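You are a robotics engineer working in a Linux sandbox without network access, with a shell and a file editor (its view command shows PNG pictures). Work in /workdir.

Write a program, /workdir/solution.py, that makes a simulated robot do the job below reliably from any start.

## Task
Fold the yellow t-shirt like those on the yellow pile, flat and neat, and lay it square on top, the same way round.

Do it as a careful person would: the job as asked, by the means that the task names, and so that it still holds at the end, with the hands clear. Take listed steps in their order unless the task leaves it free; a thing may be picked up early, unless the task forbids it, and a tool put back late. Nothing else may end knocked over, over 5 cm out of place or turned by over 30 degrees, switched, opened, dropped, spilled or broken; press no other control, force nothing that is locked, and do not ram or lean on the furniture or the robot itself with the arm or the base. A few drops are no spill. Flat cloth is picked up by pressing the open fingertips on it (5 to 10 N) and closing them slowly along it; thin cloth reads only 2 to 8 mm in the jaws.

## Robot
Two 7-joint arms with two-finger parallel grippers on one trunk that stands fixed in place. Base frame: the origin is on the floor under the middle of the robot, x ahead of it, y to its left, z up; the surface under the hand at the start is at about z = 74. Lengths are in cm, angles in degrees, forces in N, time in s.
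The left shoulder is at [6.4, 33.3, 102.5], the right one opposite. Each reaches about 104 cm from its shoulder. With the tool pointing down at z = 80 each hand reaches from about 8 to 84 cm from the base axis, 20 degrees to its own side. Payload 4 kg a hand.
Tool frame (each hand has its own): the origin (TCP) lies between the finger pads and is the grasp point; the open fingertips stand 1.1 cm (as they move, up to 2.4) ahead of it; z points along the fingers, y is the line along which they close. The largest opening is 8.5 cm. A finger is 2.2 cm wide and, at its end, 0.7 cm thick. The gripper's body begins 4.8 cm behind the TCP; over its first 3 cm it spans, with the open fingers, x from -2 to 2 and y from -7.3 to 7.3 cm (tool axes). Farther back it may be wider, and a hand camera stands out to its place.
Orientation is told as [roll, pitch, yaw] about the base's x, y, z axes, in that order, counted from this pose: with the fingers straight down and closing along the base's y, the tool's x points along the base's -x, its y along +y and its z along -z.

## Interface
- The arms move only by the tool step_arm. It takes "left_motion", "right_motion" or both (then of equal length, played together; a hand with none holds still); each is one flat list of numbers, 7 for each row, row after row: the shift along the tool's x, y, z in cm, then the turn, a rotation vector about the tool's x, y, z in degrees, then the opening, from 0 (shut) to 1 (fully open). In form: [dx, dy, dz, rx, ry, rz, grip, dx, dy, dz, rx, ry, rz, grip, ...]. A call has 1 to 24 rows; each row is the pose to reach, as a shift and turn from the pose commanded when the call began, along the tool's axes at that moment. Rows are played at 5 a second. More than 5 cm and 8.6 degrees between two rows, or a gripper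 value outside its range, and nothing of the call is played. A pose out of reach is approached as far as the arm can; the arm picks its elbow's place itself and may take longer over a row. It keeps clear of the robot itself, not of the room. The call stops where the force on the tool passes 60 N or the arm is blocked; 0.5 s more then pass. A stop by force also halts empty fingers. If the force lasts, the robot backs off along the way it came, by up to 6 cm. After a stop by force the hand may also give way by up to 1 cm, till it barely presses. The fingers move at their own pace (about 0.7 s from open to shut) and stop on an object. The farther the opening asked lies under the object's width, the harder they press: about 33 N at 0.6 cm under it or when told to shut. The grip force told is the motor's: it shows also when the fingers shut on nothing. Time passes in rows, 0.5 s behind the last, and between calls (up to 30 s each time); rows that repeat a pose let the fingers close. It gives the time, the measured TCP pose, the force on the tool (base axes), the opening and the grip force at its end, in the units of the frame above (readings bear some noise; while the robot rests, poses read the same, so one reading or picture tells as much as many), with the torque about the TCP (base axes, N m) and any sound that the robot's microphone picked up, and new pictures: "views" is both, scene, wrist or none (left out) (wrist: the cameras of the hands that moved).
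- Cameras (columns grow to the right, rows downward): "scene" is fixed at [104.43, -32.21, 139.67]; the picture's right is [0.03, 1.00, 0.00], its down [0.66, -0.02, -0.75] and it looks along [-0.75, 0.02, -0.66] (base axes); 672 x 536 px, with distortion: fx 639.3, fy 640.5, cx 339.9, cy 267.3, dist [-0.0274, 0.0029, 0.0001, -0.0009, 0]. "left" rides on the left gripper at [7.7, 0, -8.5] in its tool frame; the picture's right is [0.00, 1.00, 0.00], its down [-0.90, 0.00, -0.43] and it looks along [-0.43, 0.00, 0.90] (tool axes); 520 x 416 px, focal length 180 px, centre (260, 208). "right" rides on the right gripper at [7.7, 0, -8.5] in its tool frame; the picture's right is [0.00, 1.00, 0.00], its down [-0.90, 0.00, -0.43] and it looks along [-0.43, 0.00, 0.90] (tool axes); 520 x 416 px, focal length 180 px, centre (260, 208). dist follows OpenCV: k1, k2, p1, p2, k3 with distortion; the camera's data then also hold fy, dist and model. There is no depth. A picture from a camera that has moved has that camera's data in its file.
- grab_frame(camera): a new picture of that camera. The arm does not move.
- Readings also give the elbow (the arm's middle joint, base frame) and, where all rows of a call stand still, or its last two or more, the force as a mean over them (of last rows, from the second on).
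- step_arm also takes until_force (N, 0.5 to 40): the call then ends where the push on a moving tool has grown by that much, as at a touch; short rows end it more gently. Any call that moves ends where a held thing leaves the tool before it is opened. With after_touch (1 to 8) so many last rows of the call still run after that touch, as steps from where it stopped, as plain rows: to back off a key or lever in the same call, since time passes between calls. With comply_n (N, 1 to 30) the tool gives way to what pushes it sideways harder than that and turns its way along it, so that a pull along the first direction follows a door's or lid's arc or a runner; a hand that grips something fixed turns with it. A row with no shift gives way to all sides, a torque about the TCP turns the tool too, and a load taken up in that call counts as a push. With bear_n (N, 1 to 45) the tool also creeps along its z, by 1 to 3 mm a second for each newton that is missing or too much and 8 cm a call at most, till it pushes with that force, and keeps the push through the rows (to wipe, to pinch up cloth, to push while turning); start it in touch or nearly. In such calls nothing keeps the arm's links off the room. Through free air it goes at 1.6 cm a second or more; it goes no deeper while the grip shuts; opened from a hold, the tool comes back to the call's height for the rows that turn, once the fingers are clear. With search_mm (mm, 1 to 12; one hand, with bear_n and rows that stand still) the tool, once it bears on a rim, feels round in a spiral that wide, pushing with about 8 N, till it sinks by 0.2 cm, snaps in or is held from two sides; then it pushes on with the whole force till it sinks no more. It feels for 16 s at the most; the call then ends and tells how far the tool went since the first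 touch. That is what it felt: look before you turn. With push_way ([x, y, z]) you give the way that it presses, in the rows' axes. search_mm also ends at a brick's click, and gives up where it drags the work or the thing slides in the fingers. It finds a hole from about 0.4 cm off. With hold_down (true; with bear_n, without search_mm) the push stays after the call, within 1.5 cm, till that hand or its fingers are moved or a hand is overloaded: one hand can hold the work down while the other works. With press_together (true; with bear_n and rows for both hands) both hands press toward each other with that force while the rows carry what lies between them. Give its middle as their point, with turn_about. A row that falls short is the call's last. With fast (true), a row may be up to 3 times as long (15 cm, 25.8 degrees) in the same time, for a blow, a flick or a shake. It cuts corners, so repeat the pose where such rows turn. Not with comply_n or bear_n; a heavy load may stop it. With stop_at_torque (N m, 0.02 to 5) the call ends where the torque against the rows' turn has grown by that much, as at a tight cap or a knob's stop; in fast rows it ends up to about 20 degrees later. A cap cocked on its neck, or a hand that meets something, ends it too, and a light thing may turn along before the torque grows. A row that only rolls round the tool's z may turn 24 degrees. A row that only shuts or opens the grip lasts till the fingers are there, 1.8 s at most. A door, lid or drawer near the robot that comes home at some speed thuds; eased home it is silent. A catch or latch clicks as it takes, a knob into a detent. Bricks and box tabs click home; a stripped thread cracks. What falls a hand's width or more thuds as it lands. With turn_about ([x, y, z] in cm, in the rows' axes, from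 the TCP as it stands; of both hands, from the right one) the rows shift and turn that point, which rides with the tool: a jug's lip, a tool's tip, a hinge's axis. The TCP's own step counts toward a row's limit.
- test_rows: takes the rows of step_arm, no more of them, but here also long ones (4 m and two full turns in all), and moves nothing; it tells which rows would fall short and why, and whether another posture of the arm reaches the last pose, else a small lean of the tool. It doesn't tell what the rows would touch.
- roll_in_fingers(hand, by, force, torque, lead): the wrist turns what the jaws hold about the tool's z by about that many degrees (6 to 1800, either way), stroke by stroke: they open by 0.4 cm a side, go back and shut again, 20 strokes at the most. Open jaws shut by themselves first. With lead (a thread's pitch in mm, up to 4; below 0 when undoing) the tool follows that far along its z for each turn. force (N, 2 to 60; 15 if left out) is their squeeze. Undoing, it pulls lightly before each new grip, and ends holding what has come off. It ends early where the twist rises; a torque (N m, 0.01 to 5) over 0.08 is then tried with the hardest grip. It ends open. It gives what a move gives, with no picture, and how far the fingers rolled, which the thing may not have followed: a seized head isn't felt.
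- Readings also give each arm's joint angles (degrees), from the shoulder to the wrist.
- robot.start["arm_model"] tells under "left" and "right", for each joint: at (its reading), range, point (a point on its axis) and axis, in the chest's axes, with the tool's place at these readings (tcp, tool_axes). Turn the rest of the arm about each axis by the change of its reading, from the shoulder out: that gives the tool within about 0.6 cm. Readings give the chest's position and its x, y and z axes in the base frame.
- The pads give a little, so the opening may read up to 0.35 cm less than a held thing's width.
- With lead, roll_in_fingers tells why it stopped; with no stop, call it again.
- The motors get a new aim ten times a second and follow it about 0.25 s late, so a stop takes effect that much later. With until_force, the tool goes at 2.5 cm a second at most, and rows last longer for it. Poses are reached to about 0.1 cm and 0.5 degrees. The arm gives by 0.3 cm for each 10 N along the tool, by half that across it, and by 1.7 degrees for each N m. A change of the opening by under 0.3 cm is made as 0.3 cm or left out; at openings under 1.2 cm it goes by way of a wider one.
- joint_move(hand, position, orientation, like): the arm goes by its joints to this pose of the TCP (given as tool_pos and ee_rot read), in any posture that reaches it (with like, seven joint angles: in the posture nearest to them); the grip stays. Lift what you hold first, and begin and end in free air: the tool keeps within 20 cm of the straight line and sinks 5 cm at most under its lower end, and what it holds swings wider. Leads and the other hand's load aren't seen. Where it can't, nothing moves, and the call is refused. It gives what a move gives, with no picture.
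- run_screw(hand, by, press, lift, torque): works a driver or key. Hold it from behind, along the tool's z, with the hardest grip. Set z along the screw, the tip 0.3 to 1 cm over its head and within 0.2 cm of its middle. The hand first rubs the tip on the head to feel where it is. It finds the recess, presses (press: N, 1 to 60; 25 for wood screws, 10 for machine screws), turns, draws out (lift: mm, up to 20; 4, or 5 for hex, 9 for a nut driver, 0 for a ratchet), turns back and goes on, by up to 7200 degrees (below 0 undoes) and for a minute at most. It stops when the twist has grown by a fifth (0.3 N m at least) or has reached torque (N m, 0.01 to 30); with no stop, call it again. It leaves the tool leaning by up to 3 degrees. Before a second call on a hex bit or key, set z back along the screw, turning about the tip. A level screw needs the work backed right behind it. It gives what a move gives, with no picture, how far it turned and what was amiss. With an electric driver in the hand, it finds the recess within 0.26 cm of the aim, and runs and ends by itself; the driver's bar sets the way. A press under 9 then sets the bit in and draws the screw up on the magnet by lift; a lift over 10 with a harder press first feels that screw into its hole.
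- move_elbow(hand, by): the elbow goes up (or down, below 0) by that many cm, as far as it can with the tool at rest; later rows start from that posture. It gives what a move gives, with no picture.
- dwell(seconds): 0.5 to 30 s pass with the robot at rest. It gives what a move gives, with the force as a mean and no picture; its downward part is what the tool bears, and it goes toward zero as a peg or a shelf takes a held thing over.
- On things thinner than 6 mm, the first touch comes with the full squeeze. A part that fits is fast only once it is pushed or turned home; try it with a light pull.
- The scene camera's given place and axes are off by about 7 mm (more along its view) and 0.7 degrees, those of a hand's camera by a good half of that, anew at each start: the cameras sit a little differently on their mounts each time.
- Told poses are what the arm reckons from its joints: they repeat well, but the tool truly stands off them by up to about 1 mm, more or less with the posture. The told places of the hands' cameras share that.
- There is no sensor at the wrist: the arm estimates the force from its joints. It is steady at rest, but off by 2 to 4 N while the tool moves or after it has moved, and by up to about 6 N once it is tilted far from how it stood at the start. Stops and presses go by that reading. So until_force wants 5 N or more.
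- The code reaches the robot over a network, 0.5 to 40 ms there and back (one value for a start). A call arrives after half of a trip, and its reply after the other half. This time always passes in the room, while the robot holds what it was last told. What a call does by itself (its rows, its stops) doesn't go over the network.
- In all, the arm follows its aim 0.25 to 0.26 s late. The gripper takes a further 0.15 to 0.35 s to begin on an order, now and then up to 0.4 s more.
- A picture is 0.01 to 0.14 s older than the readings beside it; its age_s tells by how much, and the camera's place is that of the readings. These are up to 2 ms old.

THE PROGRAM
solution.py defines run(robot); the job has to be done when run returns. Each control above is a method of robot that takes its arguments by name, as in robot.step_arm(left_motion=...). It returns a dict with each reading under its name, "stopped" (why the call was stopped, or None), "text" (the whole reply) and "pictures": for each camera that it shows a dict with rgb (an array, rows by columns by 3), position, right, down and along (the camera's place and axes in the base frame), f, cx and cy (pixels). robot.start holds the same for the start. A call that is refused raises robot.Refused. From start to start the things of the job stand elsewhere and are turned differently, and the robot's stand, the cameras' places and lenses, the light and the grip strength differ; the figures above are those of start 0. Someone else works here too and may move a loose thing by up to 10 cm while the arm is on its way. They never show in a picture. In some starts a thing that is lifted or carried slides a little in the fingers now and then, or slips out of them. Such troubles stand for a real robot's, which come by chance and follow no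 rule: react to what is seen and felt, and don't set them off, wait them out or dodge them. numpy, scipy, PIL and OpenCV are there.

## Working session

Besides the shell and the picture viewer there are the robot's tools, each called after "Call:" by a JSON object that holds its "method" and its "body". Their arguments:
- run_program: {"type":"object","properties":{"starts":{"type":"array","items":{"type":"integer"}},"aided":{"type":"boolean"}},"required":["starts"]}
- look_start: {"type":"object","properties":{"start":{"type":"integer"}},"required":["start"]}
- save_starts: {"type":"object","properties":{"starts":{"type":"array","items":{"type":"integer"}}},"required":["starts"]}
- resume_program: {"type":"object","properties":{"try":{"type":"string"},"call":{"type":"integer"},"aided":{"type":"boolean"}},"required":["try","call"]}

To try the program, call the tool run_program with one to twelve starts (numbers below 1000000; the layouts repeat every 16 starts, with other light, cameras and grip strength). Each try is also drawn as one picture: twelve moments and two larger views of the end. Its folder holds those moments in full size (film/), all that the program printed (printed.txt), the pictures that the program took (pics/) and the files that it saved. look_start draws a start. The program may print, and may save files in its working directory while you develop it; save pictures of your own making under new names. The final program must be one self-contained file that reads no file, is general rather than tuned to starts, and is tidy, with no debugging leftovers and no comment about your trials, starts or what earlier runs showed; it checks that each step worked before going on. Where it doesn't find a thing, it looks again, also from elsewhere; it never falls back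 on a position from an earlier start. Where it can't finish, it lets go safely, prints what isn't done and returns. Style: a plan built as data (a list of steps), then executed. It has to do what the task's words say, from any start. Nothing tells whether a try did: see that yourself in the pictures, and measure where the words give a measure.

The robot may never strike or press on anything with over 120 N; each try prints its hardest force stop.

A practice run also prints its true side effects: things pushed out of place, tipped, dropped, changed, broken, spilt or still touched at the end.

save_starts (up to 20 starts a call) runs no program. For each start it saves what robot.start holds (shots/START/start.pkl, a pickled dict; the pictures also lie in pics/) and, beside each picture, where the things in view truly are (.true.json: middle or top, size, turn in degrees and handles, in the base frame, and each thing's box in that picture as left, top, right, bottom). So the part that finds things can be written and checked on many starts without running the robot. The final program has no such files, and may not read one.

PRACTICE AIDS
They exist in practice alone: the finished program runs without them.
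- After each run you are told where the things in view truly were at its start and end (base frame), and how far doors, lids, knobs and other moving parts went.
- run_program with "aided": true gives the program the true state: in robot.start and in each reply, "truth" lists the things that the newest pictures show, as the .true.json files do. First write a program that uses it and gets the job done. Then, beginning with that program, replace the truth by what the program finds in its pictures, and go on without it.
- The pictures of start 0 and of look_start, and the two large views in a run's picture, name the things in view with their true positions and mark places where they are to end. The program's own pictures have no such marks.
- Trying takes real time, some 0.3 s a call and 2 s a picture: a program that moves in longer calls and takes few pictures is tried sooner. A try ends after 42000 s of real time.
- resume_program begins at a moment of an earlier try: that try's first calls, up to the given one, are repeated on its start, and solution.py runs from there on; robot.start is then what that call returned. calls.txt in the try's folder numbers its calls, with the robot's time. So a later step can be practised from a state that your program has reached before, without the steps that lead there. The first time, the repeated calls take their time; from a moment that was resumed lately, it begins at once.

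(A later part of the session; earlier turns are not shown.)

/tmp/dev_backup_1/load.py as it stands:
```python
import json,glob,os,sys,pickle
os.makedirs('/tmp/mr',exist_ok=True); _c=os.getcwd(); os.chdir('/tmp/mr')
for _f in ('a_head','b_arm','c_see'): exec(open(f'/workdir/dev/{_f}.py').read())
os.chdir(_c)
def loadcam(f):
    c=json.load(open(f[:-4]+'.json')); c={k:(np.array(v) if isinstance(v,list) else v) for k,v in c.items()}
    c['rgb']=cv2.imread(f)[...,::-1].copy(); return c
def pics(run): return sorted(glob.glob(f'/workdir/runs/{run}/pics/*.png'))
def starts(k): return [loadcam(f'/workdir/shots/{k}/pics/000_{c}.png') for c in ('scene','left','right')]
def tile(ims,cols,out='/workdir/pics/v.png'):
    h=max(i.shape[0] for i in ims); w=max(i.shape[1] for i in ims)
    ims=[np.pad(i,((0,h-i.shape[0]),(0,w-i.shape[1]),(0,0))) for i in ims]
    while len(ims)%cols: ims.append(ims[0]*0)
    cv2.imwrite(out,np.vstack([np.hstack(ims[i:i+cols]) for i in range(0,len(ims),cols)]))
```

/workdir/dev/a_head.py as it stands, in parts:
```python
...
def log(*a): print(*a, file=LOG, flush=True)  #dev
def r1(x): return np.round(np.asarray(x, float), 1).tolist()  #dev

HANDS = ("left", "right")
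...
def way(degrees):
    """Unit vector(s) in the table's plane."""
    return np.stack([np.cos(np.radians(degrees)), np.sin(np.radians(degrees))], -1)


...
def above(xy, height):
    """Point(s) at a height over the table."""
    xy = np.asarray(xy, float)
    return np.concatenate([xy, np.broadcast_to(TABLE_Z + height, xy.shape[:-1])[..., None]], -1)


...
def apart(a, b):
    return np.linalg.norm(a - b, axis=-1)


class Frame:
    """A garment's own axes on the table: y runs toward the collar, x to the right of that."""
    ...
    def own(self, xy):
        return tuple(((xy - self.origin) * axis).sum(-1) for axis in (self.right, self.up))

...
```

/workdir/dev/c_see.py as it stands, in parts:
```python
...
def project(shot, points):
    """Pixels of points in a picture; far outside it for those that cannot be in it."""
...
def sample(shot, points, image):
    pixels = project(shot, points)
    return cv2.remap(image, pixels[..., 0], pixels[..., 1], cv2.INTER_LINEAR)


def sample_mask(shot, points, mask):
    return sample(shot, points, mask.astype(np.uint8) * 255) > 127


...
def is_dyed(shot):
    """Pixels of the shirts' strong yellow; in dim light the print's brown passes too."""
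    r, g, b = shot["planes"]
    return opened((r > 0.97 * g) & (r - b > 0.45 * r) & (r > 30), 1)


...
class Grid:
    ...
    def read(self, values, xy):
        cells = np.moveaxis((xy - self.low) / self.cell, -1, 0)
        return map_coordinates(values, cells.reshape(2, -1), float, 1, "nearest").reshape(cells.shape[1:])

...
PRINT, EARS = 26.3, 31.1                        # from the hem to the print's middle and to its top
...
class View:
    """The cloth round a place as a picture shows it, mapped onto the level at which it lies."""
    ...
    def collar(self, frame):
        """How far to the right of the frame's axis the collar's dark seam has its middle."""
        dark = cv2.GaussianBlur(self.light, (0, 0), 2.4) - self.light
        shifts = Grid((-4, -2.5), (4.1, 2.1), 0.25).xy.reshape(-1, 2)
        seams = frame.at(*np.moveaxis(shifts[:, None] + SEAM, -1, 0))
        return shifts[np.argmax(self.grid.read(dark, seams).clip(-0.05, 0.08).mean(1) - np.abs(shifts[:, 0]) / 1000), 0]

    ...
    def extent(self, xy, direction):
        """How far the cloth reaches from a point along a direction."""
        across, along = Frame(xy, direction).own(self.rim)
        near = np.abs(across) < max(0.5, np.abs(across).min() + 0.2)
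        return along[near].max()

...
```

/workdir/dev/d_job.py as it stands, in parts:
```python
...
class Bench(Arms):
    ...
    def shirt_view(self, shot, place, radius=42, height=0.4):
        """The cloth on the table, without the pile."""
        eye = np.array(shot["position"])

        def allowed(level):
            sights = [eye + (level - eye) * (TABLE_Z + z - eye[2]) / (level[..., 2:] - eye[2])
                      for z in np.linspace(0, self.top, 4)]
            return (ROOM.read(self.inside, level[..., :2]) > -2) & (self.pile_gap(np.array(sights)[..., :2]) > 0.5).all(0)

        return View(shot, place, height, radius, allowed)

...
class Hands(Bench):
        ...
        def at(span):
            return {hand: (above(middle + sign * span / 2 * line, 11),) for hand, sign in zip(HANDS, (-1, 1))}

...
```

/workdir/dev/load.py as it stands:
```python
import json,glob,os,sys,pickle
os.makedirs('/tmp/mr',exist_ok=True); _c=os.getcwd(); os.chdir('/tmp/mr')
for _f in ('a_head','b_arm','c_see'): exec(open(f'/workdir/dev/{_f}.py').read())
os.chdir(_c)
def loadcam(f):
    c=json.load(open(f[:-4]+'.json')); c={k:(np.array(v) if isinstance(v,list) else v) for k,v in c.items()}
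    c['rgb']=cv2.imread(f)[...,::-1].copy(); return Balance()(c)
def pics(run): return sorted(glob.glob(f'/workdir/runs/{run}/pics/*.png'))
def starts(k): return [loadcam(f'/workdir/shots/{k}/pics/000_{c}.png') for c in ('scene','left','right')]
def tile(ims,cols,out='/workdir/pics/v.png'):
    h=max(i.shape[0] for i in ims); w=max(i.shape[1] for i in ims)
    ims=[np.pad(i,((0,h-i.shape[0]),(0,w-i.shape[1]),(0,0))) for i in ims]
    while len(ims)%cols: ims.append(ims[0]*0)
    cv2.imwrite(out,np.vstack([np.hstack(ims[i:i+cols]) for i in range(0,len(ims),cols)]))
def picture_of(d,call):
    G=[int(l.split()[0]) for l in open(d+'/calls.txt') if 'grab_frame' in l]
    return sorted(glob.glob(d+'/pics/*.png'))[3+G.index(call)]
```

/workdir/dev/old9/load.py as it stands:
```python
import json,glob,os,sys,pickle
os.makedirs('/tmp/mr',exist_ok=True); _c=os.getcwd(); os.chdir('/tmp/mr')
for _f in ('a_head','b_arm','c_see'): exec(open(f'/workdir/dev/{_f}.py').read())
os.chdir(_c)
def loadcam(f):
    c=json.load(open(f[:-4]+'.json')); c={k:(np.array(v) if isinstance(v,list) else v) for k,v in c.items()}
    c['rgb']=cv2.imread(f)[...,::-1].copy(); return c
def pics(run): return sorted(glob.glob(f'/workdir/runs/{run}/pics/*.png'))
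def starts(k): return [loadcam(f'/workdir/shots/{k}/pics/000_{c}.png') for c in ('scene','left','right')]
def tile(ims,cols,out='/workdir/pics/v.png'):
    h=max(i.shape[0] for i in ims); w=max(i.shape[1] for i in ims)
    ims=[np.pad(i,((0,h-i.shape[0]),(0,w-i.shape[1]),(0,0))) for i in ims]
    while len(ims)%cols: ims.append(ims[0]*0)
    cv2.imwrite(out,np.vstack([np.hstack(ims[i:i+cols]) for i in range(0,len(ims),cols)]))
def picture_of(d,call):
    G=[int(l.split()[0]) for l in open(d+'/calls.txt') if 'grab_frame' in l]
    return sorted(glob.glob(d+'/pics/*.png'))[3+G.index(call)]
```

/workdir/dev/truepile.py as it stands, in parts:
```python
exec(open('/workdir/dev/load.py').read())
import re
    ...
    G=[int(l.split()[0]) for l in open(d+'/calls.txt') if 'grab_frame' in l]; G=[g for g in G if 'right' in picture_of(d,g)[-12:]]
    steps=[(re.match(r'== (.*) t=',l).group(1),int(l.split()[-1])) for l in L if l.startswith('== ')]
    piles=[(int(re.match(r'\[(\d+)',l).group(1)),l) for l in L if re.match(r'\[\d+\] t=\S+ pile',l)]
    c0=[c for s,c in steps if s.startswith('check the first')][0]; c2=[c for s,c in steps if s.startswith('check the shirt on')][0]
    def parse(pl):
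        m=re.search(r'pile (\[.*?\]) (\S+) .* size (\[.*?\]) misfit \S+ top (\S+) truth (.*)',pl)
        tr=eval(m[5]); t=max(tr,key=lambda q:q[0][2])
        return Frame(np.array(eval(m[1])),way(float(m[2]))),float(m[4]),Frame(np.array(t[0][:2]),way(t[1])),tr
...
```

View /workdir/pics/v.png

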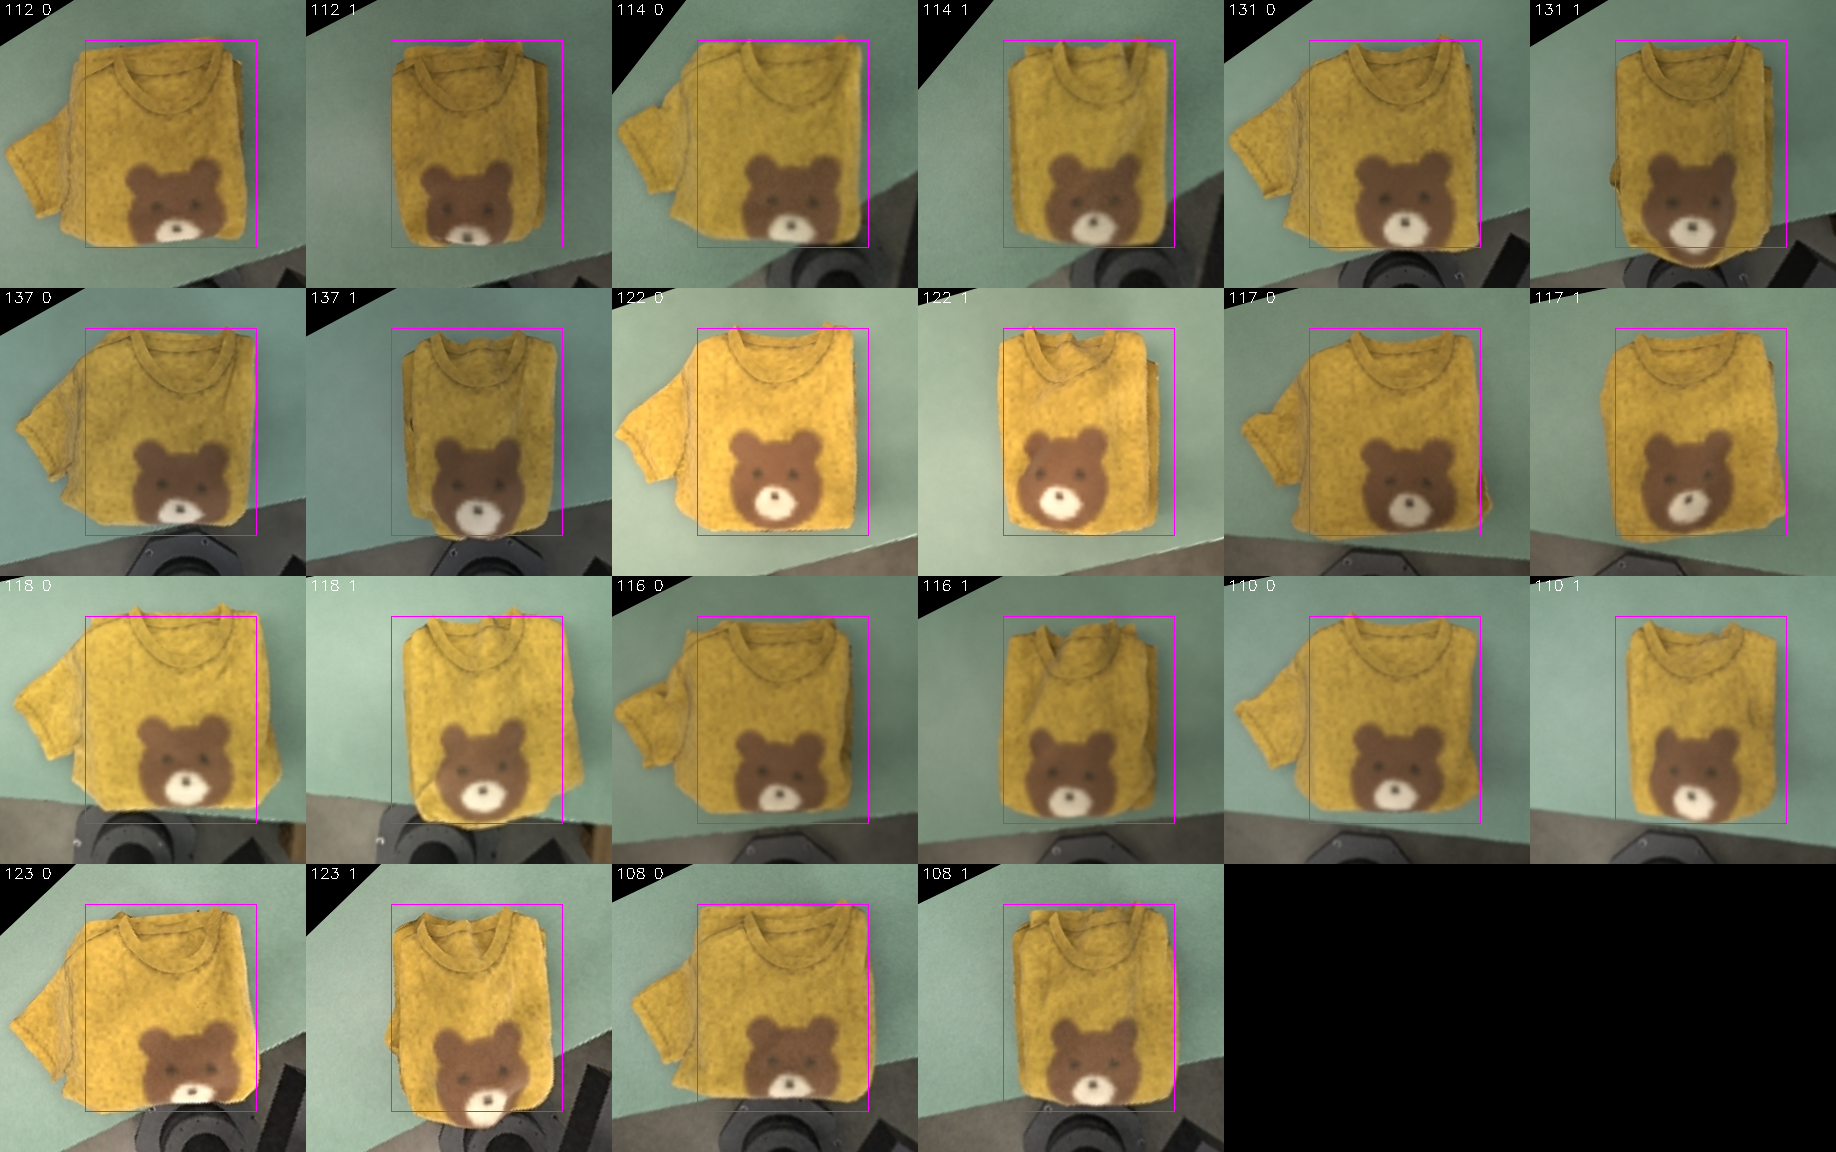

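Call:
{"method": "save_starts", "body": {"starts": [117]}}

```text
shots/117: start.pkl, pics/000_scene.true.json, pics/000_right.true.json, pics/000_left.true.json
```

```bash
cd /workdir; for s in 112 114 131 137 122 117 118 116 110 123 108; do echo "--- $s"; sed -n '/== check the shirt on/,$p' runs/018_start$s/log.txt | grep -m1 "truth own" | sed 's/np.float64//g' | cut -c1-520; done
```

```text
--- 112
   truth own [[1.9, 7.8, 7.9], [-1.1, 8.1, 6.4], [-5.4, -3.0, 6.3], [-3.4, -0.0, 7.1]] neck [[0.3, 8.3, 8.5]] corners [[6.2, 10.3, 7.4], [-6.8, 9.6, 6.4], [-5.8, -11.6, 8.0], [6.7, -11.0, 7.6]] {'centre': [42.6, -54.9, 81.9], 'top_z': 85.6, 'lies_open': 0.23}
--- 114
   truth own [[-0.4, 10.3, 6.7], [-0.7, 10.0, 6.4], [-6.9, 1.9, 6.3], [-0.2, 3.8, 7.1]] neck [[2.1, 10.3, 8.5]] corners [[8.7, 10.0, 7.7], [-6.4, 11.0, 7.5], [-6.0, -9.9, 7.7], [7.5, -10.6, 6.8]] {'centre': [39.9, -49.7, 81.6], 'top_z': 84.6, 'lies_open': 0.24}
--- 131
   truth own [[-8.3, -4.1, 7.0], [0.9, 6.9, 7.0], [-5.8, 0.7, 6.3], [-4.2, 3.8, 6.9]] neck [[0.7, 11.0, 6.4]] corners [[8.3, 10.8, 7.2], [-6.9, 10.0, 6.9], [-5.7, -10.6, 7.9], [7.9, -10.8, 7.0]] {'centre': [39.4, -48.9, 81.7], 'top_z': 85.0, 'lies_open': 0.25}
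--- 137
   truth own [[-8.5, 0.7, 6.4], [-0.3, 7.0, 6.4], [-5.6, 1.9, 6.3], [-4.6, 3.3, 7.1]] neck [[-0.2, 10.0, 7.5]] corners [[8.1, 9.4, 7.8], [-6.6, 9.9, 7.0], [-4.8, -11.3, 8.5], [6.8, -10.4, 8.1]] {'centre': [42.9, -52.5, 82.0], 'top_z': 85.6, 'lies_open': 0.23}
--- 122
   truth own [[-5.5, -1.0, 6.6], [3.5, 8.3, 7.0], [-2.9, 2.5, 6.3], [-1.5, 4.0, 7.7]] neck [[0.2, 12.0, 7.1]] corners [[7.9, 11.2, 7.9], [-8.0, 11.3, 6.9], [-7.3, -8.8, 7.6], [7.1, -10.3, 7.5]] {'centre': [67.0, -28.9, 81.8], 'top_z': 85.3, 'lies_open': 0.25}
--- 117
   truth own [[0.3, 6.7, 7.2], [6.7, 7.1, 7.8], [-2.2, 2.0, 6.4], [-1.1, 4.5, 6.6]] neck [[-0.3, 12.5, 6.4]] corners [[11.2, -6.5, 8.7], [8.1, 12.9, 7.3], [-8.7, 10.2, 5.6], [-6.1, -10.2, 7.1]] {'centre': [47.6, -53.0, 81.7], 'top_z': 84.4, 'lies_open': 0.29}
--- 118
   truth own [[-6.2, -4.8, 6.4], [4.2, 8.6, 6.4], [-1.2, -0.6, 7.2], [-3.5, 1.4, 6.6]] neck [[-0.2, 10.1, 6.4]] corners [[10.9, -8.2, 7.4], [9.3, 9.7, 6.5], [-7.4, 9.3, 7.4], [-6.5, -11.9, 7.4]] {'centre': [38.7, -50.8, 81.6], 'top_z': 84.8, 'lies_open': 0.28}
--- 116
   truth own [[-2.8, 4.9, 6.4], [1.1, 8.6, 6.9], [-3.8, 1.5, 6.4], [-4.0, 2.1, 6.4]] neck [[-0.1, 10.0, 9.0]] corners [[6.6, 10.9, 7.3], [-7.5, 9.8, 6.8], [-8.6, -9.1, 7.8], [7.9, -7.4, 6.8]] {'centre': [47.1, -51.4, 81.9], 'top_z': 85.0, 'lies_open': 0.24}
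--- 110
   truth own [[-5.8, 0.8, 6.7], [2.5, 9.2, 6.7], [-5.1, 1.7, 6.3], [-3.1, 4.1, 7.1]] neck [[-0.5, 10.1, 6.4]] corners [[6.9, -10.1, 7.4], [8.5, 9.0, 7.7], [-8.0, 9.9, 6.6], [-7.4, -9.9, 7.9]] {'centre': [44.9, -53.6, 81.8], 'top_z': 84.6, 'lies_open': 0.24}
--- 123
   truth own [[-8.4, -3.9, 6.3], [-0.2, 8.2, 6.4], [-0.8, -2.1, 7.9], [-5.2, -1.9, 7.3]] neck [[0.0, 9.4, 7.7]] corners [[7.8, 9.4, 7.4], [-7.1, 7.7, 6.4], [-6.3, -11.1, 8.4], [8.2, -10.2, 7.6]] {'centre': [37.6, -47.7, 82.0], 'top_z': 85.6, 'lies_open': 0.25}
--- 108
   truth own [[1.1, 10.2, 6.9], [-0.4, 9.9, 6.4], [-3.8, 0.5, 6.3], [-1.4, 3.0, 7.2]] neck [[0.5, 10.3, 8.8]] corners [[7.0, 11.0, 7.3], [-7.0, 10.9, 6.4], [-7.1, -9.8, 7.4], [7.9, -9.9, 8.1]] {'centre': [39.4, -54.2, 81.7], 'top_z': 84.4, 'lies_open': 0.25}
```

```bash
cd /workdir && cat > dev/rightedge.py <<'E'
exec(open('/workdir/dev/load.py').read())
import re
ims=[]
for d in sorted(glob.glob('/workdir/runs/01[5678]_start*')):
    try:
        L=open(d+'/log.txt').read().replace('np.float64','').split('\n')
        G=[int(l.split()[0]) for l in open(d+'/calls.txt') if 'grab_frame' in l]; G=[g for g in G if 'right' in picture_of(d,g)[-12:]]
        steps=[(re.match(r'== (.*) t=',l).group(1),int(l.split()[-1]),i) for i,l in enumerate(L) if l.startswith('== ')]
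        piles=[(int(re.match(r'\[(\d+)',l).group(1)),l) for l in L if re.match(r'\[\d+\] t=\S+ pile',l)]
        j=[j for j,(s,c,i) in enumerate(steps) if s.startswith('check the first')][0]; c0=steps[j][1]
        seg=L[steps[j-2][2]:steps[j][2]]
        P={h:[float(re.search(r'width (\S+)',l)[1]) for l in seg if l.startswith('   pinch '+h)] for h in HANDS}
        tw=[l for l in seg if 'TWIST' in l]; tw=re.search(r'\[.*?\]',tw[0])[0] if tw else ''
        pl=[l for c,l in piles if c<c0][-1]
        m=re.search(r'pile (\[.*?\]) (\S+) .* size (\[.*?\]) misfit \S+ top (\S+) truth (.*)',pl); est=Frame(np.array(eval(m[1])),way(float(m[2]))); top=float(m[4])
        g=[x for x in G if x>c0][0]; shot=loadcam(picture_of(d,g))
        v=View(shot,est.origin,top+1.2,22,lambda level: apart(level[...,:2],est.origin)<21)
        e=[v.extent(est.at(0,y),est.right) for y in (-9,-7,-5,-2,2,5,8)]
        x,y=est.own(v.grid.xy[v.print]); sh=Frame(est.at(x.mean(),y.max()-EARS),est.up)
        print(d[-12:],r1(e),'print %.1f collar %.1f'%(x.mean(),x.mean()+v.collar(sh)),tw,P)
    except Exception as ex: print(d[-12:],'-',repr(ex)[:50])
E
python3 dev/rightedge.py
```

```text
/017_start65 [8.8, 8.7, 8.4, 8.5, 8.5, 8.4, 8.3] print 1.1 collar 1.1 [-1, -1] {'left': [0.41], 'right': [0.68]}
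/017_start68 [7.8, 8.2, 8.1, 8.2, 8.4, 8.5, 8.4] print 0.8 collar 1.3 [-26, -1] {'left': [0.44], 'right': [0.47]}
/017_start69 [8.5, 9.7, 9.5, 8.4, 8.7, 9.0, 9.4] print 0.1 collar 2.3 [-50, 1] {'left': [0.35], 'right': [0.35]}
/017_start70 [8.9, 9.2, 9.6, 9.7, 10.2, 10.4, 10.0] print 0.6 collar 2.1 [-25, -4] {'left': [0.27], 'right': [0.63]}
/017_start71 [8.2, 8.4, 8.6, 8.7, 8.9, 8.8, 8.9] print 1.0 collar 1.5 [-12, -2] {'left': [0.27], 'right': [0.68]}
/017_start72 [9.5, 10.5, 10.7, 11.0, 11.0, 10.8, 10.8] print 2.1 collar 1.1 [-20, 53] {'left': [0.18, 0.22, 0.48], 'right': [0.41]}
/017_start74 - IndexError('list index out of range')
/017_start75 [8.9, 8.9, 9.0, 9.1, 8.7, 8.4, 8.7] print 0.7 collar 1.7 [-9, 1] {'left': [0.33], 'right': [0.47]}
/017_start76 [9.4, 9.2, 9.0, 9.1, 9.2, 9.3, 9.3] print 1.2 collar 1.7 [-17, 1] {'left': [0.21, 0.31], 'right': [0.52]}
/017_start77 [9.1, 9.1, 9.0, 9.1, 9.2, 9.3, 9.1] print 1.5 collar 1.0 [1, 1] {'left': [0.3], 'right': [0.55]}
/017_start78 [9.1, 9.9, 9.3, 8.6, 8.7, 8.8, 8.9] print 0.5 collar 1.5 [-47, -1] {'left': [0.4], 'right': [0.48]}
/017_start79 - IndexError('list index out of range')
018_start108 [9.6, 9.9, 9.9, 10.0, 9.9, 9.5, 9.3] print 0.7 collar 1.2 [-11, -1] {'left': [0.32], 'right': [0.49]}
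018_start110 [9.0, 9.5, 9.0, 8.2, 8.6, 8.6, 9.2] print 0.1 collar 0.6 [-49, 2] {'left': [0.36], 'right': [0.6]}
018_start112 [8.7, 8.8, 8.8, 8.6, 8.7, 8.6, 8.5] print 0.9 collar 0.4 [-1, -1] {'left': [0.52], 'right': [0.6]}
018_start114 [8.9, 8.6, 8.4, 8.5, 8.8, 8.6, 8.8] print 1.1 collar 1.6 [-13, 1] {'left': [0.32], 'right': [0.68]}
018_start116 [7.6, 8.0, 7.9, 8.2, 8.4, 8.3, 8.3] print 0.1 collar 0.8 [-41, 1] {'left': [0.4], 'right': [0.4]}
018_start117 [10.1, 10.4, 9.9, 9.2, 9.2, 9.2, 9.0] print 1.4 collar 0.9 [-46, -1] {'left': [0.23, 0.32], 'right': [0.69]}
018_start118 [10.0, 11.5, 11.4, 10.8, 10.5, 10.4, 10.0] print 1.0 collar 1.2 [-34, 3] {'left': [0.25, 0.36], 'right': [0.44]}
018_start122 [8.2, 8.4, 8.5, 8.5, 8.7, 8.6, 8.8] print -0.4 collar 0.1 [-2, -2] {'left': [0.32], 'right': [0.71]}
018_start123 [10.2, 10.3, 9.8, 9.5, 8.8, 8.7, 8.2] print 2.3 collar 0.6 [-2, -2] {'left': [0.23, 0.53], 'right': [0.46]}
018_start127 [8.4, 8.8, 8.6, 8.8, 8.8, 13.1, 13.8] print 1.2 collar 1.5 [-1, -1] {'left': [0.36], 'right': [0.44]}
018_start131 [9.2, 9.1, 9.1, 9.2, 9.1, 8.9, 8.8] print 1.2 collar 1.0 [-3, 1] {'left': [0.37], 'right': [0.65]}
018_start137 [8.2, 8.4, 8.6, 8.7, 9.1, 9.3, 9.2] print 0.9 collar 1.7 [-17, 2] {'left': [0.35], 'right': [0.4]}
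```

```bash
cd /workdir && ls runs | sed 's/_start.*//' | uniq -c | tr '\n' ' '; echo; python3 - <<'E'
import glob,re
for d in sorted(glob.glob('/workdir/runs/01[2-8]_start*')):
    try: L=open(d+'/log.txt').read().replace('np.float64','').split('\n')
    except Exception: continue
    I=[i for i,l in enumerate(L) if l.startswith('== fold the left')]
    if not I: continue
    seg=L[I[0]:]; J=[i for i,l in enumerate(seg) if l.startswith('== ')]; 
    P=[re.sub(r' at \[.*?\] head \S+','',l.strip()[6:]).split(' t=')[0] for l in seg[:J[1] if len(J)>1 else None] if l.startswith('   pinch right')]
    held=[l for l in seg if 'held at' in l]; T=[l for l in seg if 'truth own' in l]
    pre=[l for l in L[:I[0]] if 'truth own' in l][-1]
    near=[re.search(r'near (\S+)',l)[1] for l in L[:I[0]] if 'HALVED near' in l]
    f=lambda l: re.search(r'own \[(\[.*?\])',l)[1]
    print(d[14:],'near',near[-1:],'h before',f(pre),'after',f(T[-1]) if T and 'ON PILE' in ' '.join(seg) else '', held[0][10:] if held else '',P)
E
```

```text
      1 002       4 003      12 004      12 005      12 006       1 007       1 008      12 009       4 010       4 011      12 012      12 014      12 017      12 018 
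014_start48 near ['22.5'] h before [-13.9, 43.7, 0.9] after   [[-5.4, -8.8], [-4.9, 8.2]] ['right lean -2 shift 1.5 touch (-0.21, 5.1) F 1.7 7.7 width 0.19', 'right lean -2 shift 1.5 touch (-0.19, 4.4) F 0.9 8.8 width 0.27']
014_start49 near ['21.3'] h before [-11.7, 40.3, 0.2] after   [[-4.9, -10.1], [-5.4, 7.9]] ['right lean -0 shift 1.5 touch (0.15, 2.0) F -1.2 5.6 width 0.29']
014_start50 near ['23.4'] h before [-14.7, 41.3, 0.8] after   [[-4.6, -8.0], [-4.6, 7.8]] ['right lean -12 shift 1.9 touch (-0.27, 3.1) F 0.5 7.8 width 0.27']
014_start51 near ['21.1'] h before [-15.0, 40.7, 0.7] after   [[-4.5, -10.4], [-4.6, 7.3]] ['right lean -0 shift 1.9 touch (0.17, 0.9) F -1.5 5.2 width 0.4']
014_start54 near ['22.4'] h before [-14.8, 45.1, 0.2] after   [[-5.4, -9.0], [-5.4, 8.8]] ['right lean 10 shift 1.5 touch (-0.07, 2.0) F -0.5 5.2 width 0.4']
014_start56 near ['22.8'] h before [-14.2, 43.3, 1.0] after   [[-4.6, -8.2], [-4.0, 9.0]] ['right lean 18 shift 1.9 touch (-0.1, 2.5) F 0.5 4.2 width 0.24', 'right lean 18 shift 1.9 touch (-0.03, 1.4) F 0.4 5.1 width 0.28']
014_start57 near ['22.9'] h before [-15.9, 43.9, 0.2] after   [[-4.7, -8.8], [-4.6, 7.6]] ['right lean -12 shift 1.9 touch (-0.17, 2.8) F 2.6 8.6 width 0.47']
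014_start58 near ['21.8'] h before [-6.8, 38.1, 0.1] after   [[-4.4, -9.0], [-5.4, 8.7]] ['right lean 11 shift 1.5 touch (0.01, 1.4) F -1.5 3.9 width 0.4']
014_start61 near ['21.7'] h before [-14.0, 40.0, 0.1] after   [[-4.9, -9.2], [-4.9, 8.3]] ['right lean 0 shift 1.5 touch (0.27, 3.8) F 2.3 7.5 width 0.26', 'right lean 0 shift 1.5 touch (0.27, 3.0) F 0.7 7.6 width 0.36']
017_start65 near ['21.4'] h before [-10.2, 9.4, 0.6] after [-1.0, 8.4, 6.4]  [[-4.3, -8.5], [-4.7, 8.8]] ['right lean 0 shift 1.9 touch (-0.13, 1.8) F -0.4 6.0 width 0.32']
017_start68 near ['21.6'] h before [-10.1, 4.8, 3.0] after [-10.8, 1.5, 3.1]  [[-4.6, -8.6], [-4.8, 8.8]] ['right lean -0 shift 1.9 touch (-0.23, 2.1) F 0.6 6.0 width 0.32']
017_start69 near ['21.1'] h before [-10.9, 11.5, 2.9] after [-4.3, 2.0, 6.4]  [[-4.3, -8.2], [-4.7, 9.0]] ['right lean -12 shift 1.9 touch (-0.17, 2.6) F -1.9 5.6 width 0.35']
017_start70 near ['20.2'] h before [-10.7, 6.4, 0.2] after [-1.5, -1.2, 6.9]  [[-4.7, -10.0], [-4.7, 6.5]] ['right lean -12 shift 1.8 touch (-0.15, 3.4) F -0.7 6.8 width 0.44']
017_start71 near ['22.2'] h before [-11.0, 9.6, 0.2] after [0.8, 8.1, 6.4]  [[-4.8, -8.2], [-4.7, 8.2]] ['right lean -12 shift 1.9 touch (-0.17, 2.4) F 0.8 6.9 width 0.42']
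017_start72 near ['21.5'] h before [-9.4, 6.4, 0.9] after [-3.0, 7.9, 6.4]  [[-4.7, -8.0], [-4.3, 10.2]] ['right lean 20 shift 1.9 touch (-0.26, 1.3) F 2.0 5.3 width 0.22', 'right lean 20 shift 1.9 touch (-0.42, 6.5) F 1.7 9.4 width 0.44']
017_start75 near ['21.3'] h before [-11.8, 9.5, 0.2] after [-8.5, -5.2, 6.9]  [[-4.7, -7.9], [-4.7, 9.4]] ['right lean -2 shift 1.8 touch (-0.18, 1.1) F -0.6 5.2 width 0.33']
017_start76 near ['21.2'] h before [-9.6, 9.9, 1.8] after [-4.3, 1.6, 6.8]  [[-4.7, -8.7], [-4.7, 8.4]] ['right lean -2 shift 1.9 touch (-0.22, 3.6) F 0.7 6.5 width 0.31']
017_start77 near ['21.8'] h before [-9.8, 7.7, 1.0] after [1.2, 8.1, 8.0]  [[-4.7, -8.2], [-4.7, 9.1]] ['right lean -2 shift 1.9 touch (-0.3, 1.3) F -0.9 4.9 width 0.37']
017_start78 near ['21.3'] h before [-8.9, 5.7, 0.2] after [-9.4, -2.7, 1.5]  [[-4.9, -9.1], [-4.8, 9.0]] ['right lean -2 shift 1.9 touch (-0.2, 3.0) F 0.4 7.5 width 0.36']
018_start108 near ['21.9'] h before [-10.9, 10.7, 0.3] after [1.1, 10.2, 6.9]  [[-4.6, -8.4], [-4.8, 6.8]] ['right lean -12 shift 1.9 touch (-0.09, 2.3) F 1.1 6.9 width 0.4']
018_start110 near ['21.7'] h before [-10.0, 10.4, 0.2] after [-5.8, 0.8, 6.7]  [[-4.8, -8.6], [-4.6, 9.3]] ['right lean -2 shift 1.8 touch (-0.15, 4.8) F 2.7 8.1 width 0.36']
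018_start112 near ['22.7'] h before [-9.6, 8.1, 0.5] after [1.9, 7.8, 7.9]  [[-4.7, -8.5], [-4.7, 5.7]] ['right lean -12 shift 1.9 touch (0.08, 2.5) F -0.2 5.8 width 0.39']
018_start114 near ['21.7'] h before [-10.8, 9.3, 1.0] after [-0.4, 10.3, 6.7]  [[-4.8, -8.5], [-4.8, 8.7]] ['right lean -2 shift 1.9 touch (-0.18, 4.2) F 0.9 6.3 width 0.35']
018_start116 near ['22.2'] h before [-8.8, 9.7, 0.3] after [-2.8, 4.9, 6.4]  [[-4.2, -8.0], [-4.7, 6.8]] ['right lean -12 shift 1.9 touch (-0.21, 2.4) F -0.1 6.5 width 0.31']
018_start117 near ['20.6'] h before [-9.7, 4.5, 0.2] after [-8.4, 29.1, 0.2]  [[-4.7, -9.1], [-4.2, 6.0]] ['right lean 0 shift 1.9 touch (-0.1, 3.7) F 1.1 7.9 width 0.32', 'right lean -0 shift 1.9 touch (-0.15, 2.5) F 0.1 6.8 width 0.39']
018_start118 near ['21.3'] h before [-10.8, 9.0, 1.1] after [-13.2, 29.5, 0.7]  [[-4.8, -8.7], [-4.8, 9.4]] ['right lean -2 shift 1.8 touch (-0.2, 2.5) F 1.0 7.1 width 0.4']
018_start122 near ['20.3'] h before [-10.2, 9.8, 0.2] after [-5.5, -1.0, 6.6]  [[-4.2, -8.2], [-4.2, 7.0]] ['right lean 10 shift 1.9 touch (0.0, 4.8) F 2.2 6.9 width 0.37', 'right lean 10 shift 1.9 touch (0.03, 5.2) F 2.6 7.8 width 0.39']
018_start123 near ['22.2'] h before [-9.1, 6.2, 1.7] after [-8.4, -3.9, 6.3]  [[-4.9, -8.6], [-4.7, 6.3]] ['right lean -12 shift 1.9 touch (-0.16, 2.1) F 0.0 6.9 width 0.3']
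018_start131 near ['21.1'] h before [-9.9, 7.5, 0.7] after [-8.3, -4.1, 7.0]  [[-4.8, -8.7], [-4.7, 6.3]] ['right lean -12 shift 1.9 touch (0.06, 1.5) F 0.3 8.3 width 0.31']
018_start137 near ['22.0'] h before [-10.0, 5.6, 2.9] after [-8.5, 0.7, 6.4]  [[-4.8, -8.3], [-4.7, 8.7]] ['right lean -2 shift 1.9 touch (-0.15, 2.0) F 2.1 8.9 width 0.35']
```

```bash
cd /workdir && python3 - <<'E'
exec(open('/workdir/dev/load.py').read())
import re
ims=[]
for k in (131,123,118,110,108,114):
    d=f'/workdir/runs/018_start{k}'; L=open(d+'/log.txt').read().replace('np.float64','').split('\n')
    A=[int(l.split()[0]) for l in open(d+'/calls.txt') if 'grab_frame' in l]
    steps=[(re.match(r'== (.*) t=',l).group(1),int(l.split()[-1])) for l in L if l.startswith('== ')]
    piles=[(int(re.match(r'\[(\d+)',l).group(1)),l) for l in L if re.match(r'\[\d+\] t=\S+ pile',l)]
    i=[i for i,(s,c) in enumerate(steps) if s.startswith('fold the left')][0]; c0,c1=steps[i][1],steps[i+1][1]
    pl=[l for c,l in piles if c<c0][-1]; o=np.array(eval(re.search(r'pile (\[.*?\])',pl)[1]))
    G=[g for g in A if c0<g<=c1+1][:4]
    for g in G:
        f=picture_of(d,g); shot=loadcam(f)
        if 'scene' in f[-12:]:
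            p=project(shot,above(o,11)); dist=apart(above(o,5),shot['position']); r=24/dist*shot['f']; s=210/r
            im=cv2.warpAffine(shot['rgb'][...,::-1],np.array([[s,0,210-s*p[0]],[0,s,160-s*p[1]]]),(420,320),flags=cv2.INTER_CUBIC)
        else: im=cv2.resize(shot['rgb'][...,::-1],(420,320))
        cv2.putText(im,f'{k} {g}',(3,14),0,.5,(255,255,255),1); ims.append(im)
    print(k,[l[:230] for l in L if 'truth own' in l and L.index(l)>[j for j,x in enumerate(L) if x.startswith('== fold the left')][0]][0])
tile(ims,4)
E
```

```text
131    truth own [[-6.7, -3.6, 6.6], [1.1, 7.1, 7.4], [-6.0, 0.5, 6.4], [-2.6, 4.2, 8.7]] neck [[8.0, 11.8, 12.6]] corners [[8.7, 12.9, 7.4], [-4.8, 2.6, 6.8], [-6.5, -5.8, 6.4], [11.4, -9.1, 12.8]] {'centre': [36.3, -51.6, 84.8], 'to
123    truth own [[-7.7, -3.3, 6.4], [-0.1, 8.1, 6.4], [0.2, -2.1, 8.5], [-2.3, -0.5, 10.5]] neck [[7.6, 10.3, 13.0]] corners [[8.3, 11.5, 7.6], [-4.8, 4.0, 7.7], [-5.8, -7.6, 6.7], [10.4, -9.0, 12.8]] {'centre': [34.1, -50.2, 85.2], 
118    truth own [[-5.7, -4.8, 6.4], [4.2, 8.8, 6.5], [-0.6, -0.8, 7.3], [-2.3, 2.6, 8.7]] neck [[8.0, 12.2, 13.6]] corners [[13.2, -8.1, 10.0], [8.8, 13.9, 18.9], [-6.2, -5.7, 6.8], [4.5, -12.3, 9.5]] {'centre': [36.6, -55.6, 85.1], 
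110    truth own [[-5.5, 0.8, 7.3], [2.2, 9.6, 6.5], [-5.1, 1.7, 6.5], [-2.2, 4.2, 7.8]] neck [[8.4, 11.8, 14.4]] corners [[11.1, -8.2, 14.1], [8.2, 13.9, 19.9], [-5.7, 0.9, 6.5], [3.7, -10.7, 10.0]] {'centre': [42.8, -57.9, 85.3], 't
108    truth own [[5.7, 11.8, 11.2], [-0.1, 10.1, 6.9], [-3.9, 0.5, 6.4], [-0.9, 3.2, 7.4]] neck [[10.2, 10.8, 13.6]] corners [[10.0, 12.2, 8.2], [-0.1, 10.1, 6.9], [0.6, -6.3, 7.2], [11.7, -8.1, 12.4]] {'centre': [35.4, -58.0, 85.5],
114    truth own [[7.1, 11.5, 12.7], [-0.6, 10.0, 6.7], [-6.8, 1.9, 6.6], [-0.1, 3.9, 7.3]] neck [[9.0, 11.2, 12.8]] corners [[9.7, 12.0, 7.4], [-0.6, 10.0, 6.7], [-3.9, -5.5, 7.1], [9.2, -9.6, 12.1]] {'centre': [35.5, -51.7, 85.7], '
```

View /workdir/pics/v.png

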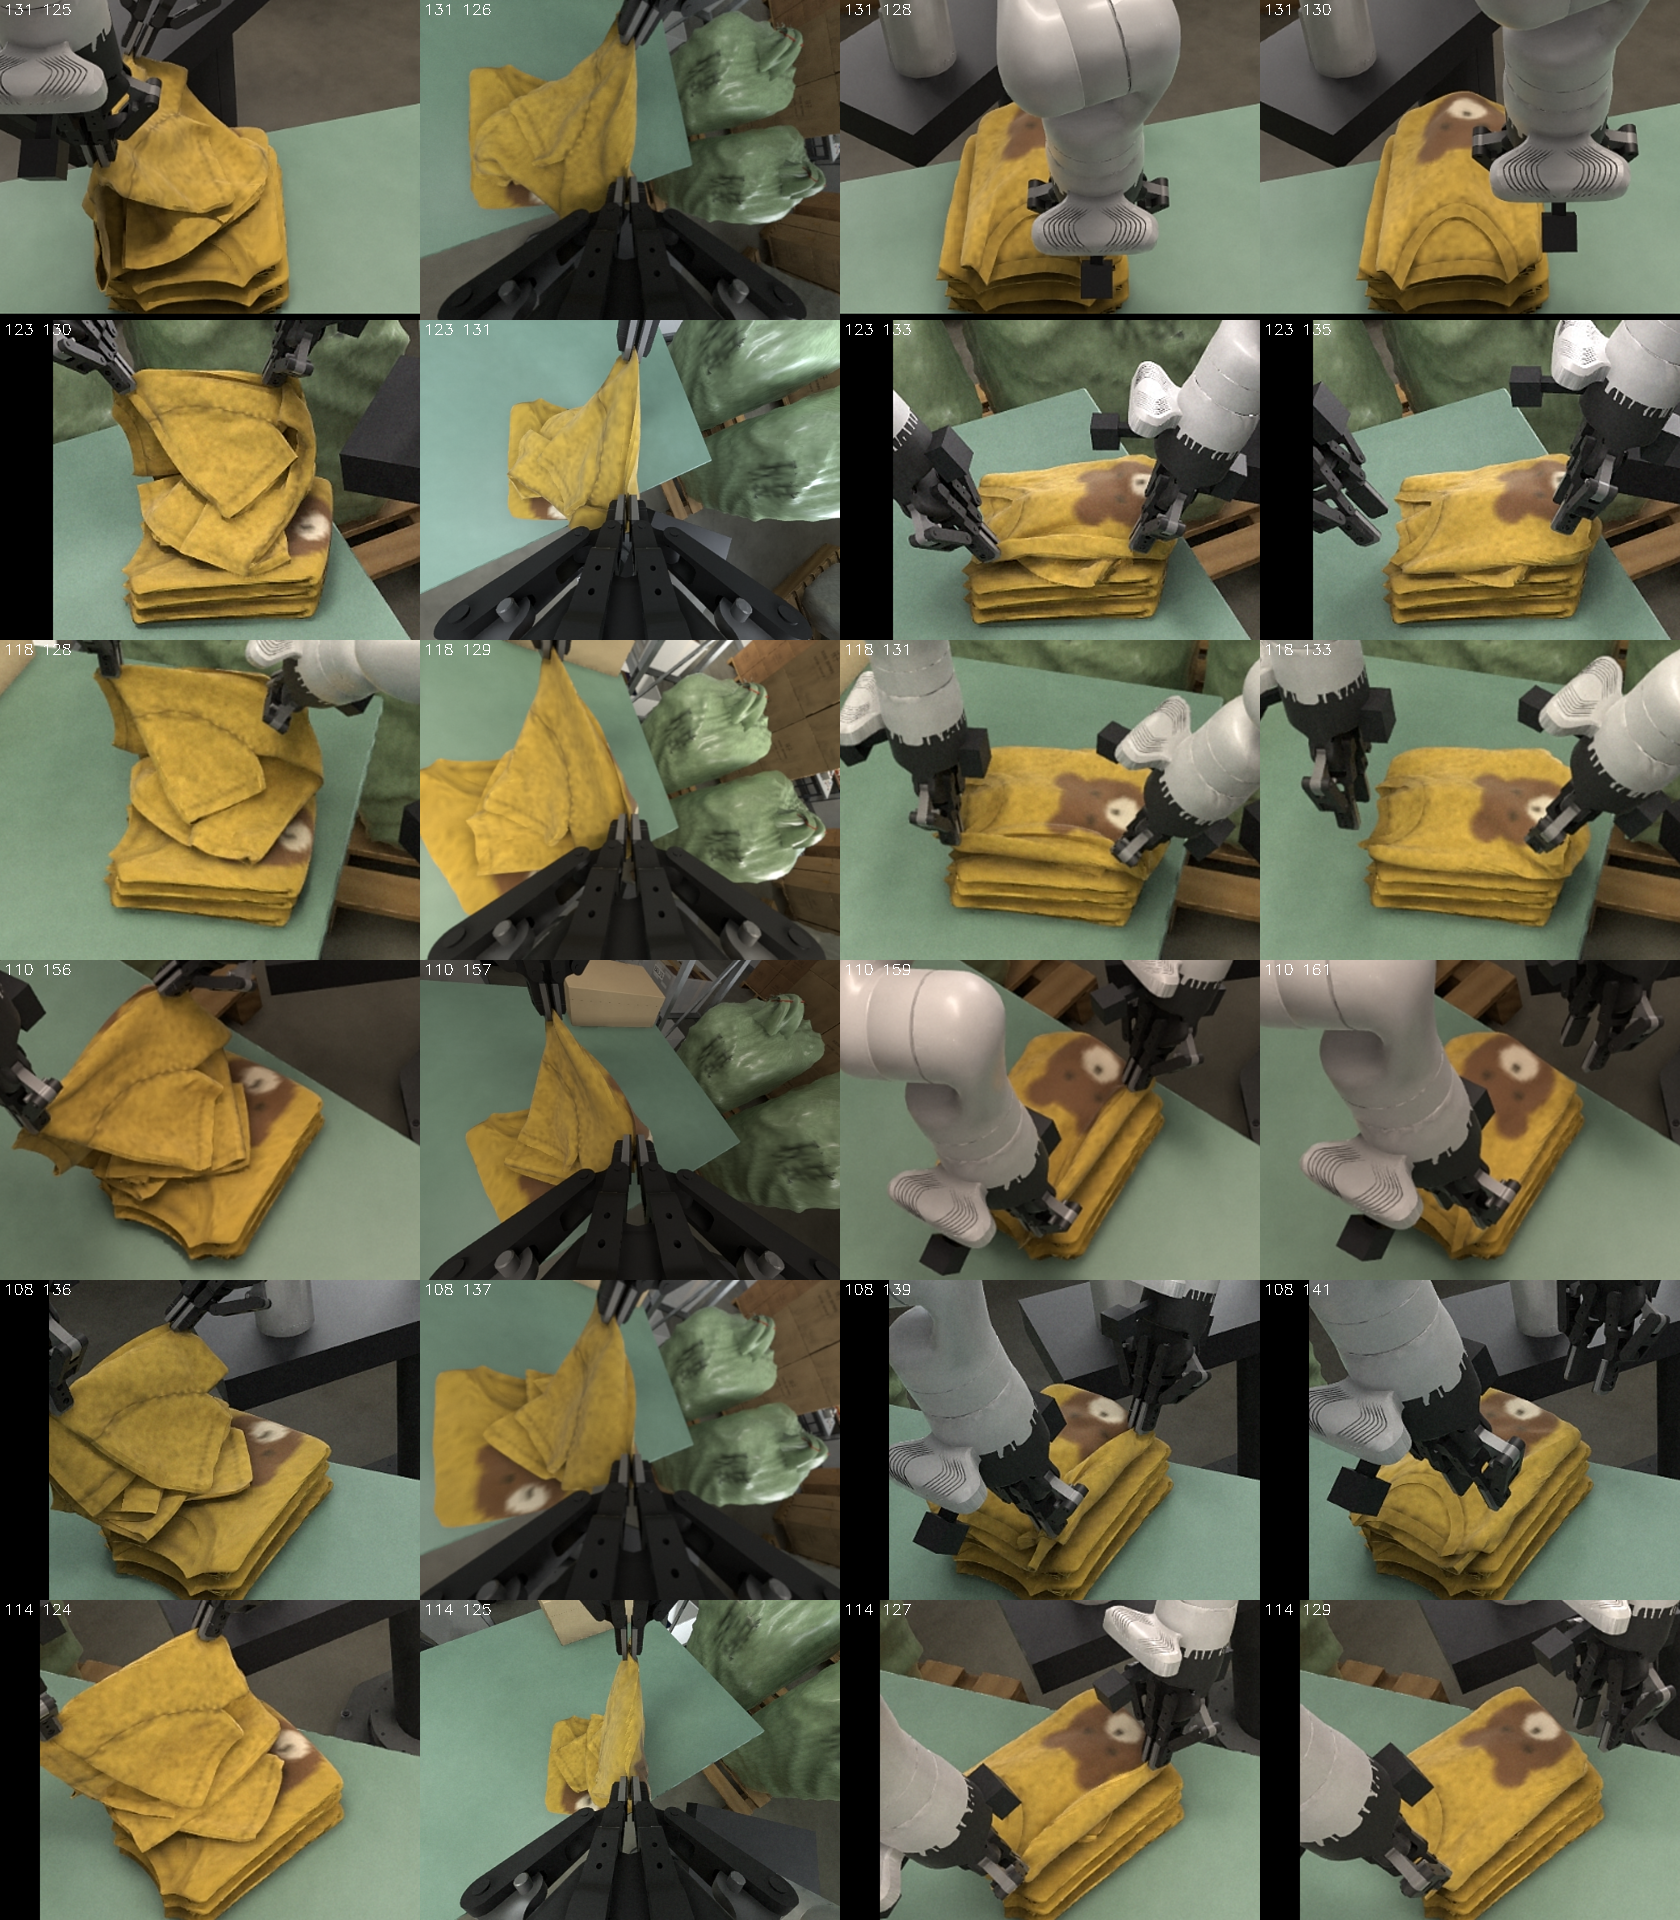

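```bash
cd /workdir && cat dev/load.py dev/ed.py && python3 - <<'E'
exec(open('/workdir/dev/load.py').read())
import re
from scipy.stats import theilslopes
d='/workdir/runs/018_start127'; L=open(d+'/log.txt').read().replace('np.float64','').split('\n')
pl=[l for l in L if re.match(r'\[\d+\] t=\S+ pile',l)][2]; print(pl[:120])
m=re.search(r'pile (\[.*?\]) (\S+)',pl); est=Frame(np.array(eval(m[1])),way(float(m[2])))
shot=loadcam(picture_of(d,115)); 
v=View(shot,est.origin,7.4,22,lambda level: apart(level[...,:2],est.origin)<21); x,y=est.own(v.grid.xy); level=above(v.grid.xy,7.4)
P=[sample(shot,level,p) for p in shot['planes']]; dy=sample_mask(shot,level,is_dyed(shot))&~v.brown
for n,mm in (('crate',(x>10.5)&v.mask&dy),('shirt',(x<8)&v.mask&dy)):
    print(n,mm.sum(),[r1(np.percentile(p[mm],[1,10,50,90])) for p in P], np.round(np.percentile(((P[0]-P[2])/P[0])[mm],[1,10,50,90]),2))
for k in (112,114,131,137,122,117,118,116,110,123,108):
    l=[l for l in open(f'/workdir/runs/018_start{k}/log.txt') if l.startswith('   edge')][0]; g=np.array(eval(re.search(r'\[.*?\]',l)[0])); y=np.arange(-8,1.5); ok=g<5.5
    s,i=theilslopes(g[ok],y[ok])[:2]; print(k,round(-np.degrees(s),1),round(i-3.5*s,2))
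E
```

```text
import json,glob,os,sys,pickle
os.makedirs('/tmp/mr',exist_ok=True); _c=os.getcwd(); os.chdir('/tmp/mr')
for _f in ('a_head','b_arm','c_see'): exec(open(f'/workdir/dev/{_f}.py').read())
os.chdir(_c)
def loadcam(f):
    c=json.load(open(f[:-4]+'.json')); c={k:(np.array(v) if isinstance(v,list) else v) for k,v in c.items()}
    c['rgb']=cv2.imread(f)[...,::-1].copy(); return Balance()(c)
def pics(run): return sorted(glob.glob(f'/workdir/runs/{run}/pics/*.png'))
def starts(k): return [loadcam(f'/workdir/shots/{k}/pics/000_{c}.png') for c in ('scene','left','right')]
def tile(ims,cols,out='/workdir/pics/v.png'):
    h=max(i.shape[0] for i in ims); w=max(i.shape[1] for i in ims)
    ims=[np.pad(i,((0,h-i.shape[0]),(0,w-i.shape[1]),(0,0))) for i in ims]
    while len(ims)%cols: ims.append(ims[0]*0)
    cv2.imwrite(out,np.vstack([np.hstack(ims[i:i+cols]) for i in range(0,len(ims),cols)]))
def picture_of(d,call):
    G=[int(l.split()[0]) for l in open(d+'/calls.txt') if 'grab_frame' in l]
    return sorted(glob.glob(d+'/pics/*.png'))[3+G.index(call)]
def edit(f,*pairs):
    s=open(f).read()
    for a,b in pairs:
        assert s.count(a)==1,(a,s.count(a))
        s=s.replace(a,b)
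    open(f,'w').write(s)
def cut(f,a,b,new):
    s=open(f).read(); i=s.index(a); j=s.index(b,i) if b else len(s)
    open(f,'w').write(s[:i]+new+s[j:])
[97] t=204.4 pile [38.4, -58.3] -80.6 expected [37.9, -58.4] size [17.8, 21.9] misfit 0.14 top 6.06 truth [([38.5, -58.5
crate 223 [[30.2, 34.5, 41.9, 47.6], [22.9, 26.8, 32.8, 38.0], [10.9, 14.3, 17.9, 21.3]] [0.46 0.53 0.57 0.61]
shirt 5499 [[67.6, 84.8, 109.5, 125.5], [53.9, 68.0, 88.3, 102.4], [20.5, 28.1, 37.9, 46.0]] [0.5  0.59 0.66 0.69]
112 6.5 1.7
114 4.1 1.5
131 4.9 2.5
137 3.8 0.55
122 5.7 2.05
117 3.8 3.45
118 3.4 0.65
116 3.4 1.55
110 5.7 1.0
123 2.9 1.15
108 3.8 -0.1<stdin>:11: RuntimeWarning: invalid value encountered in divide
```

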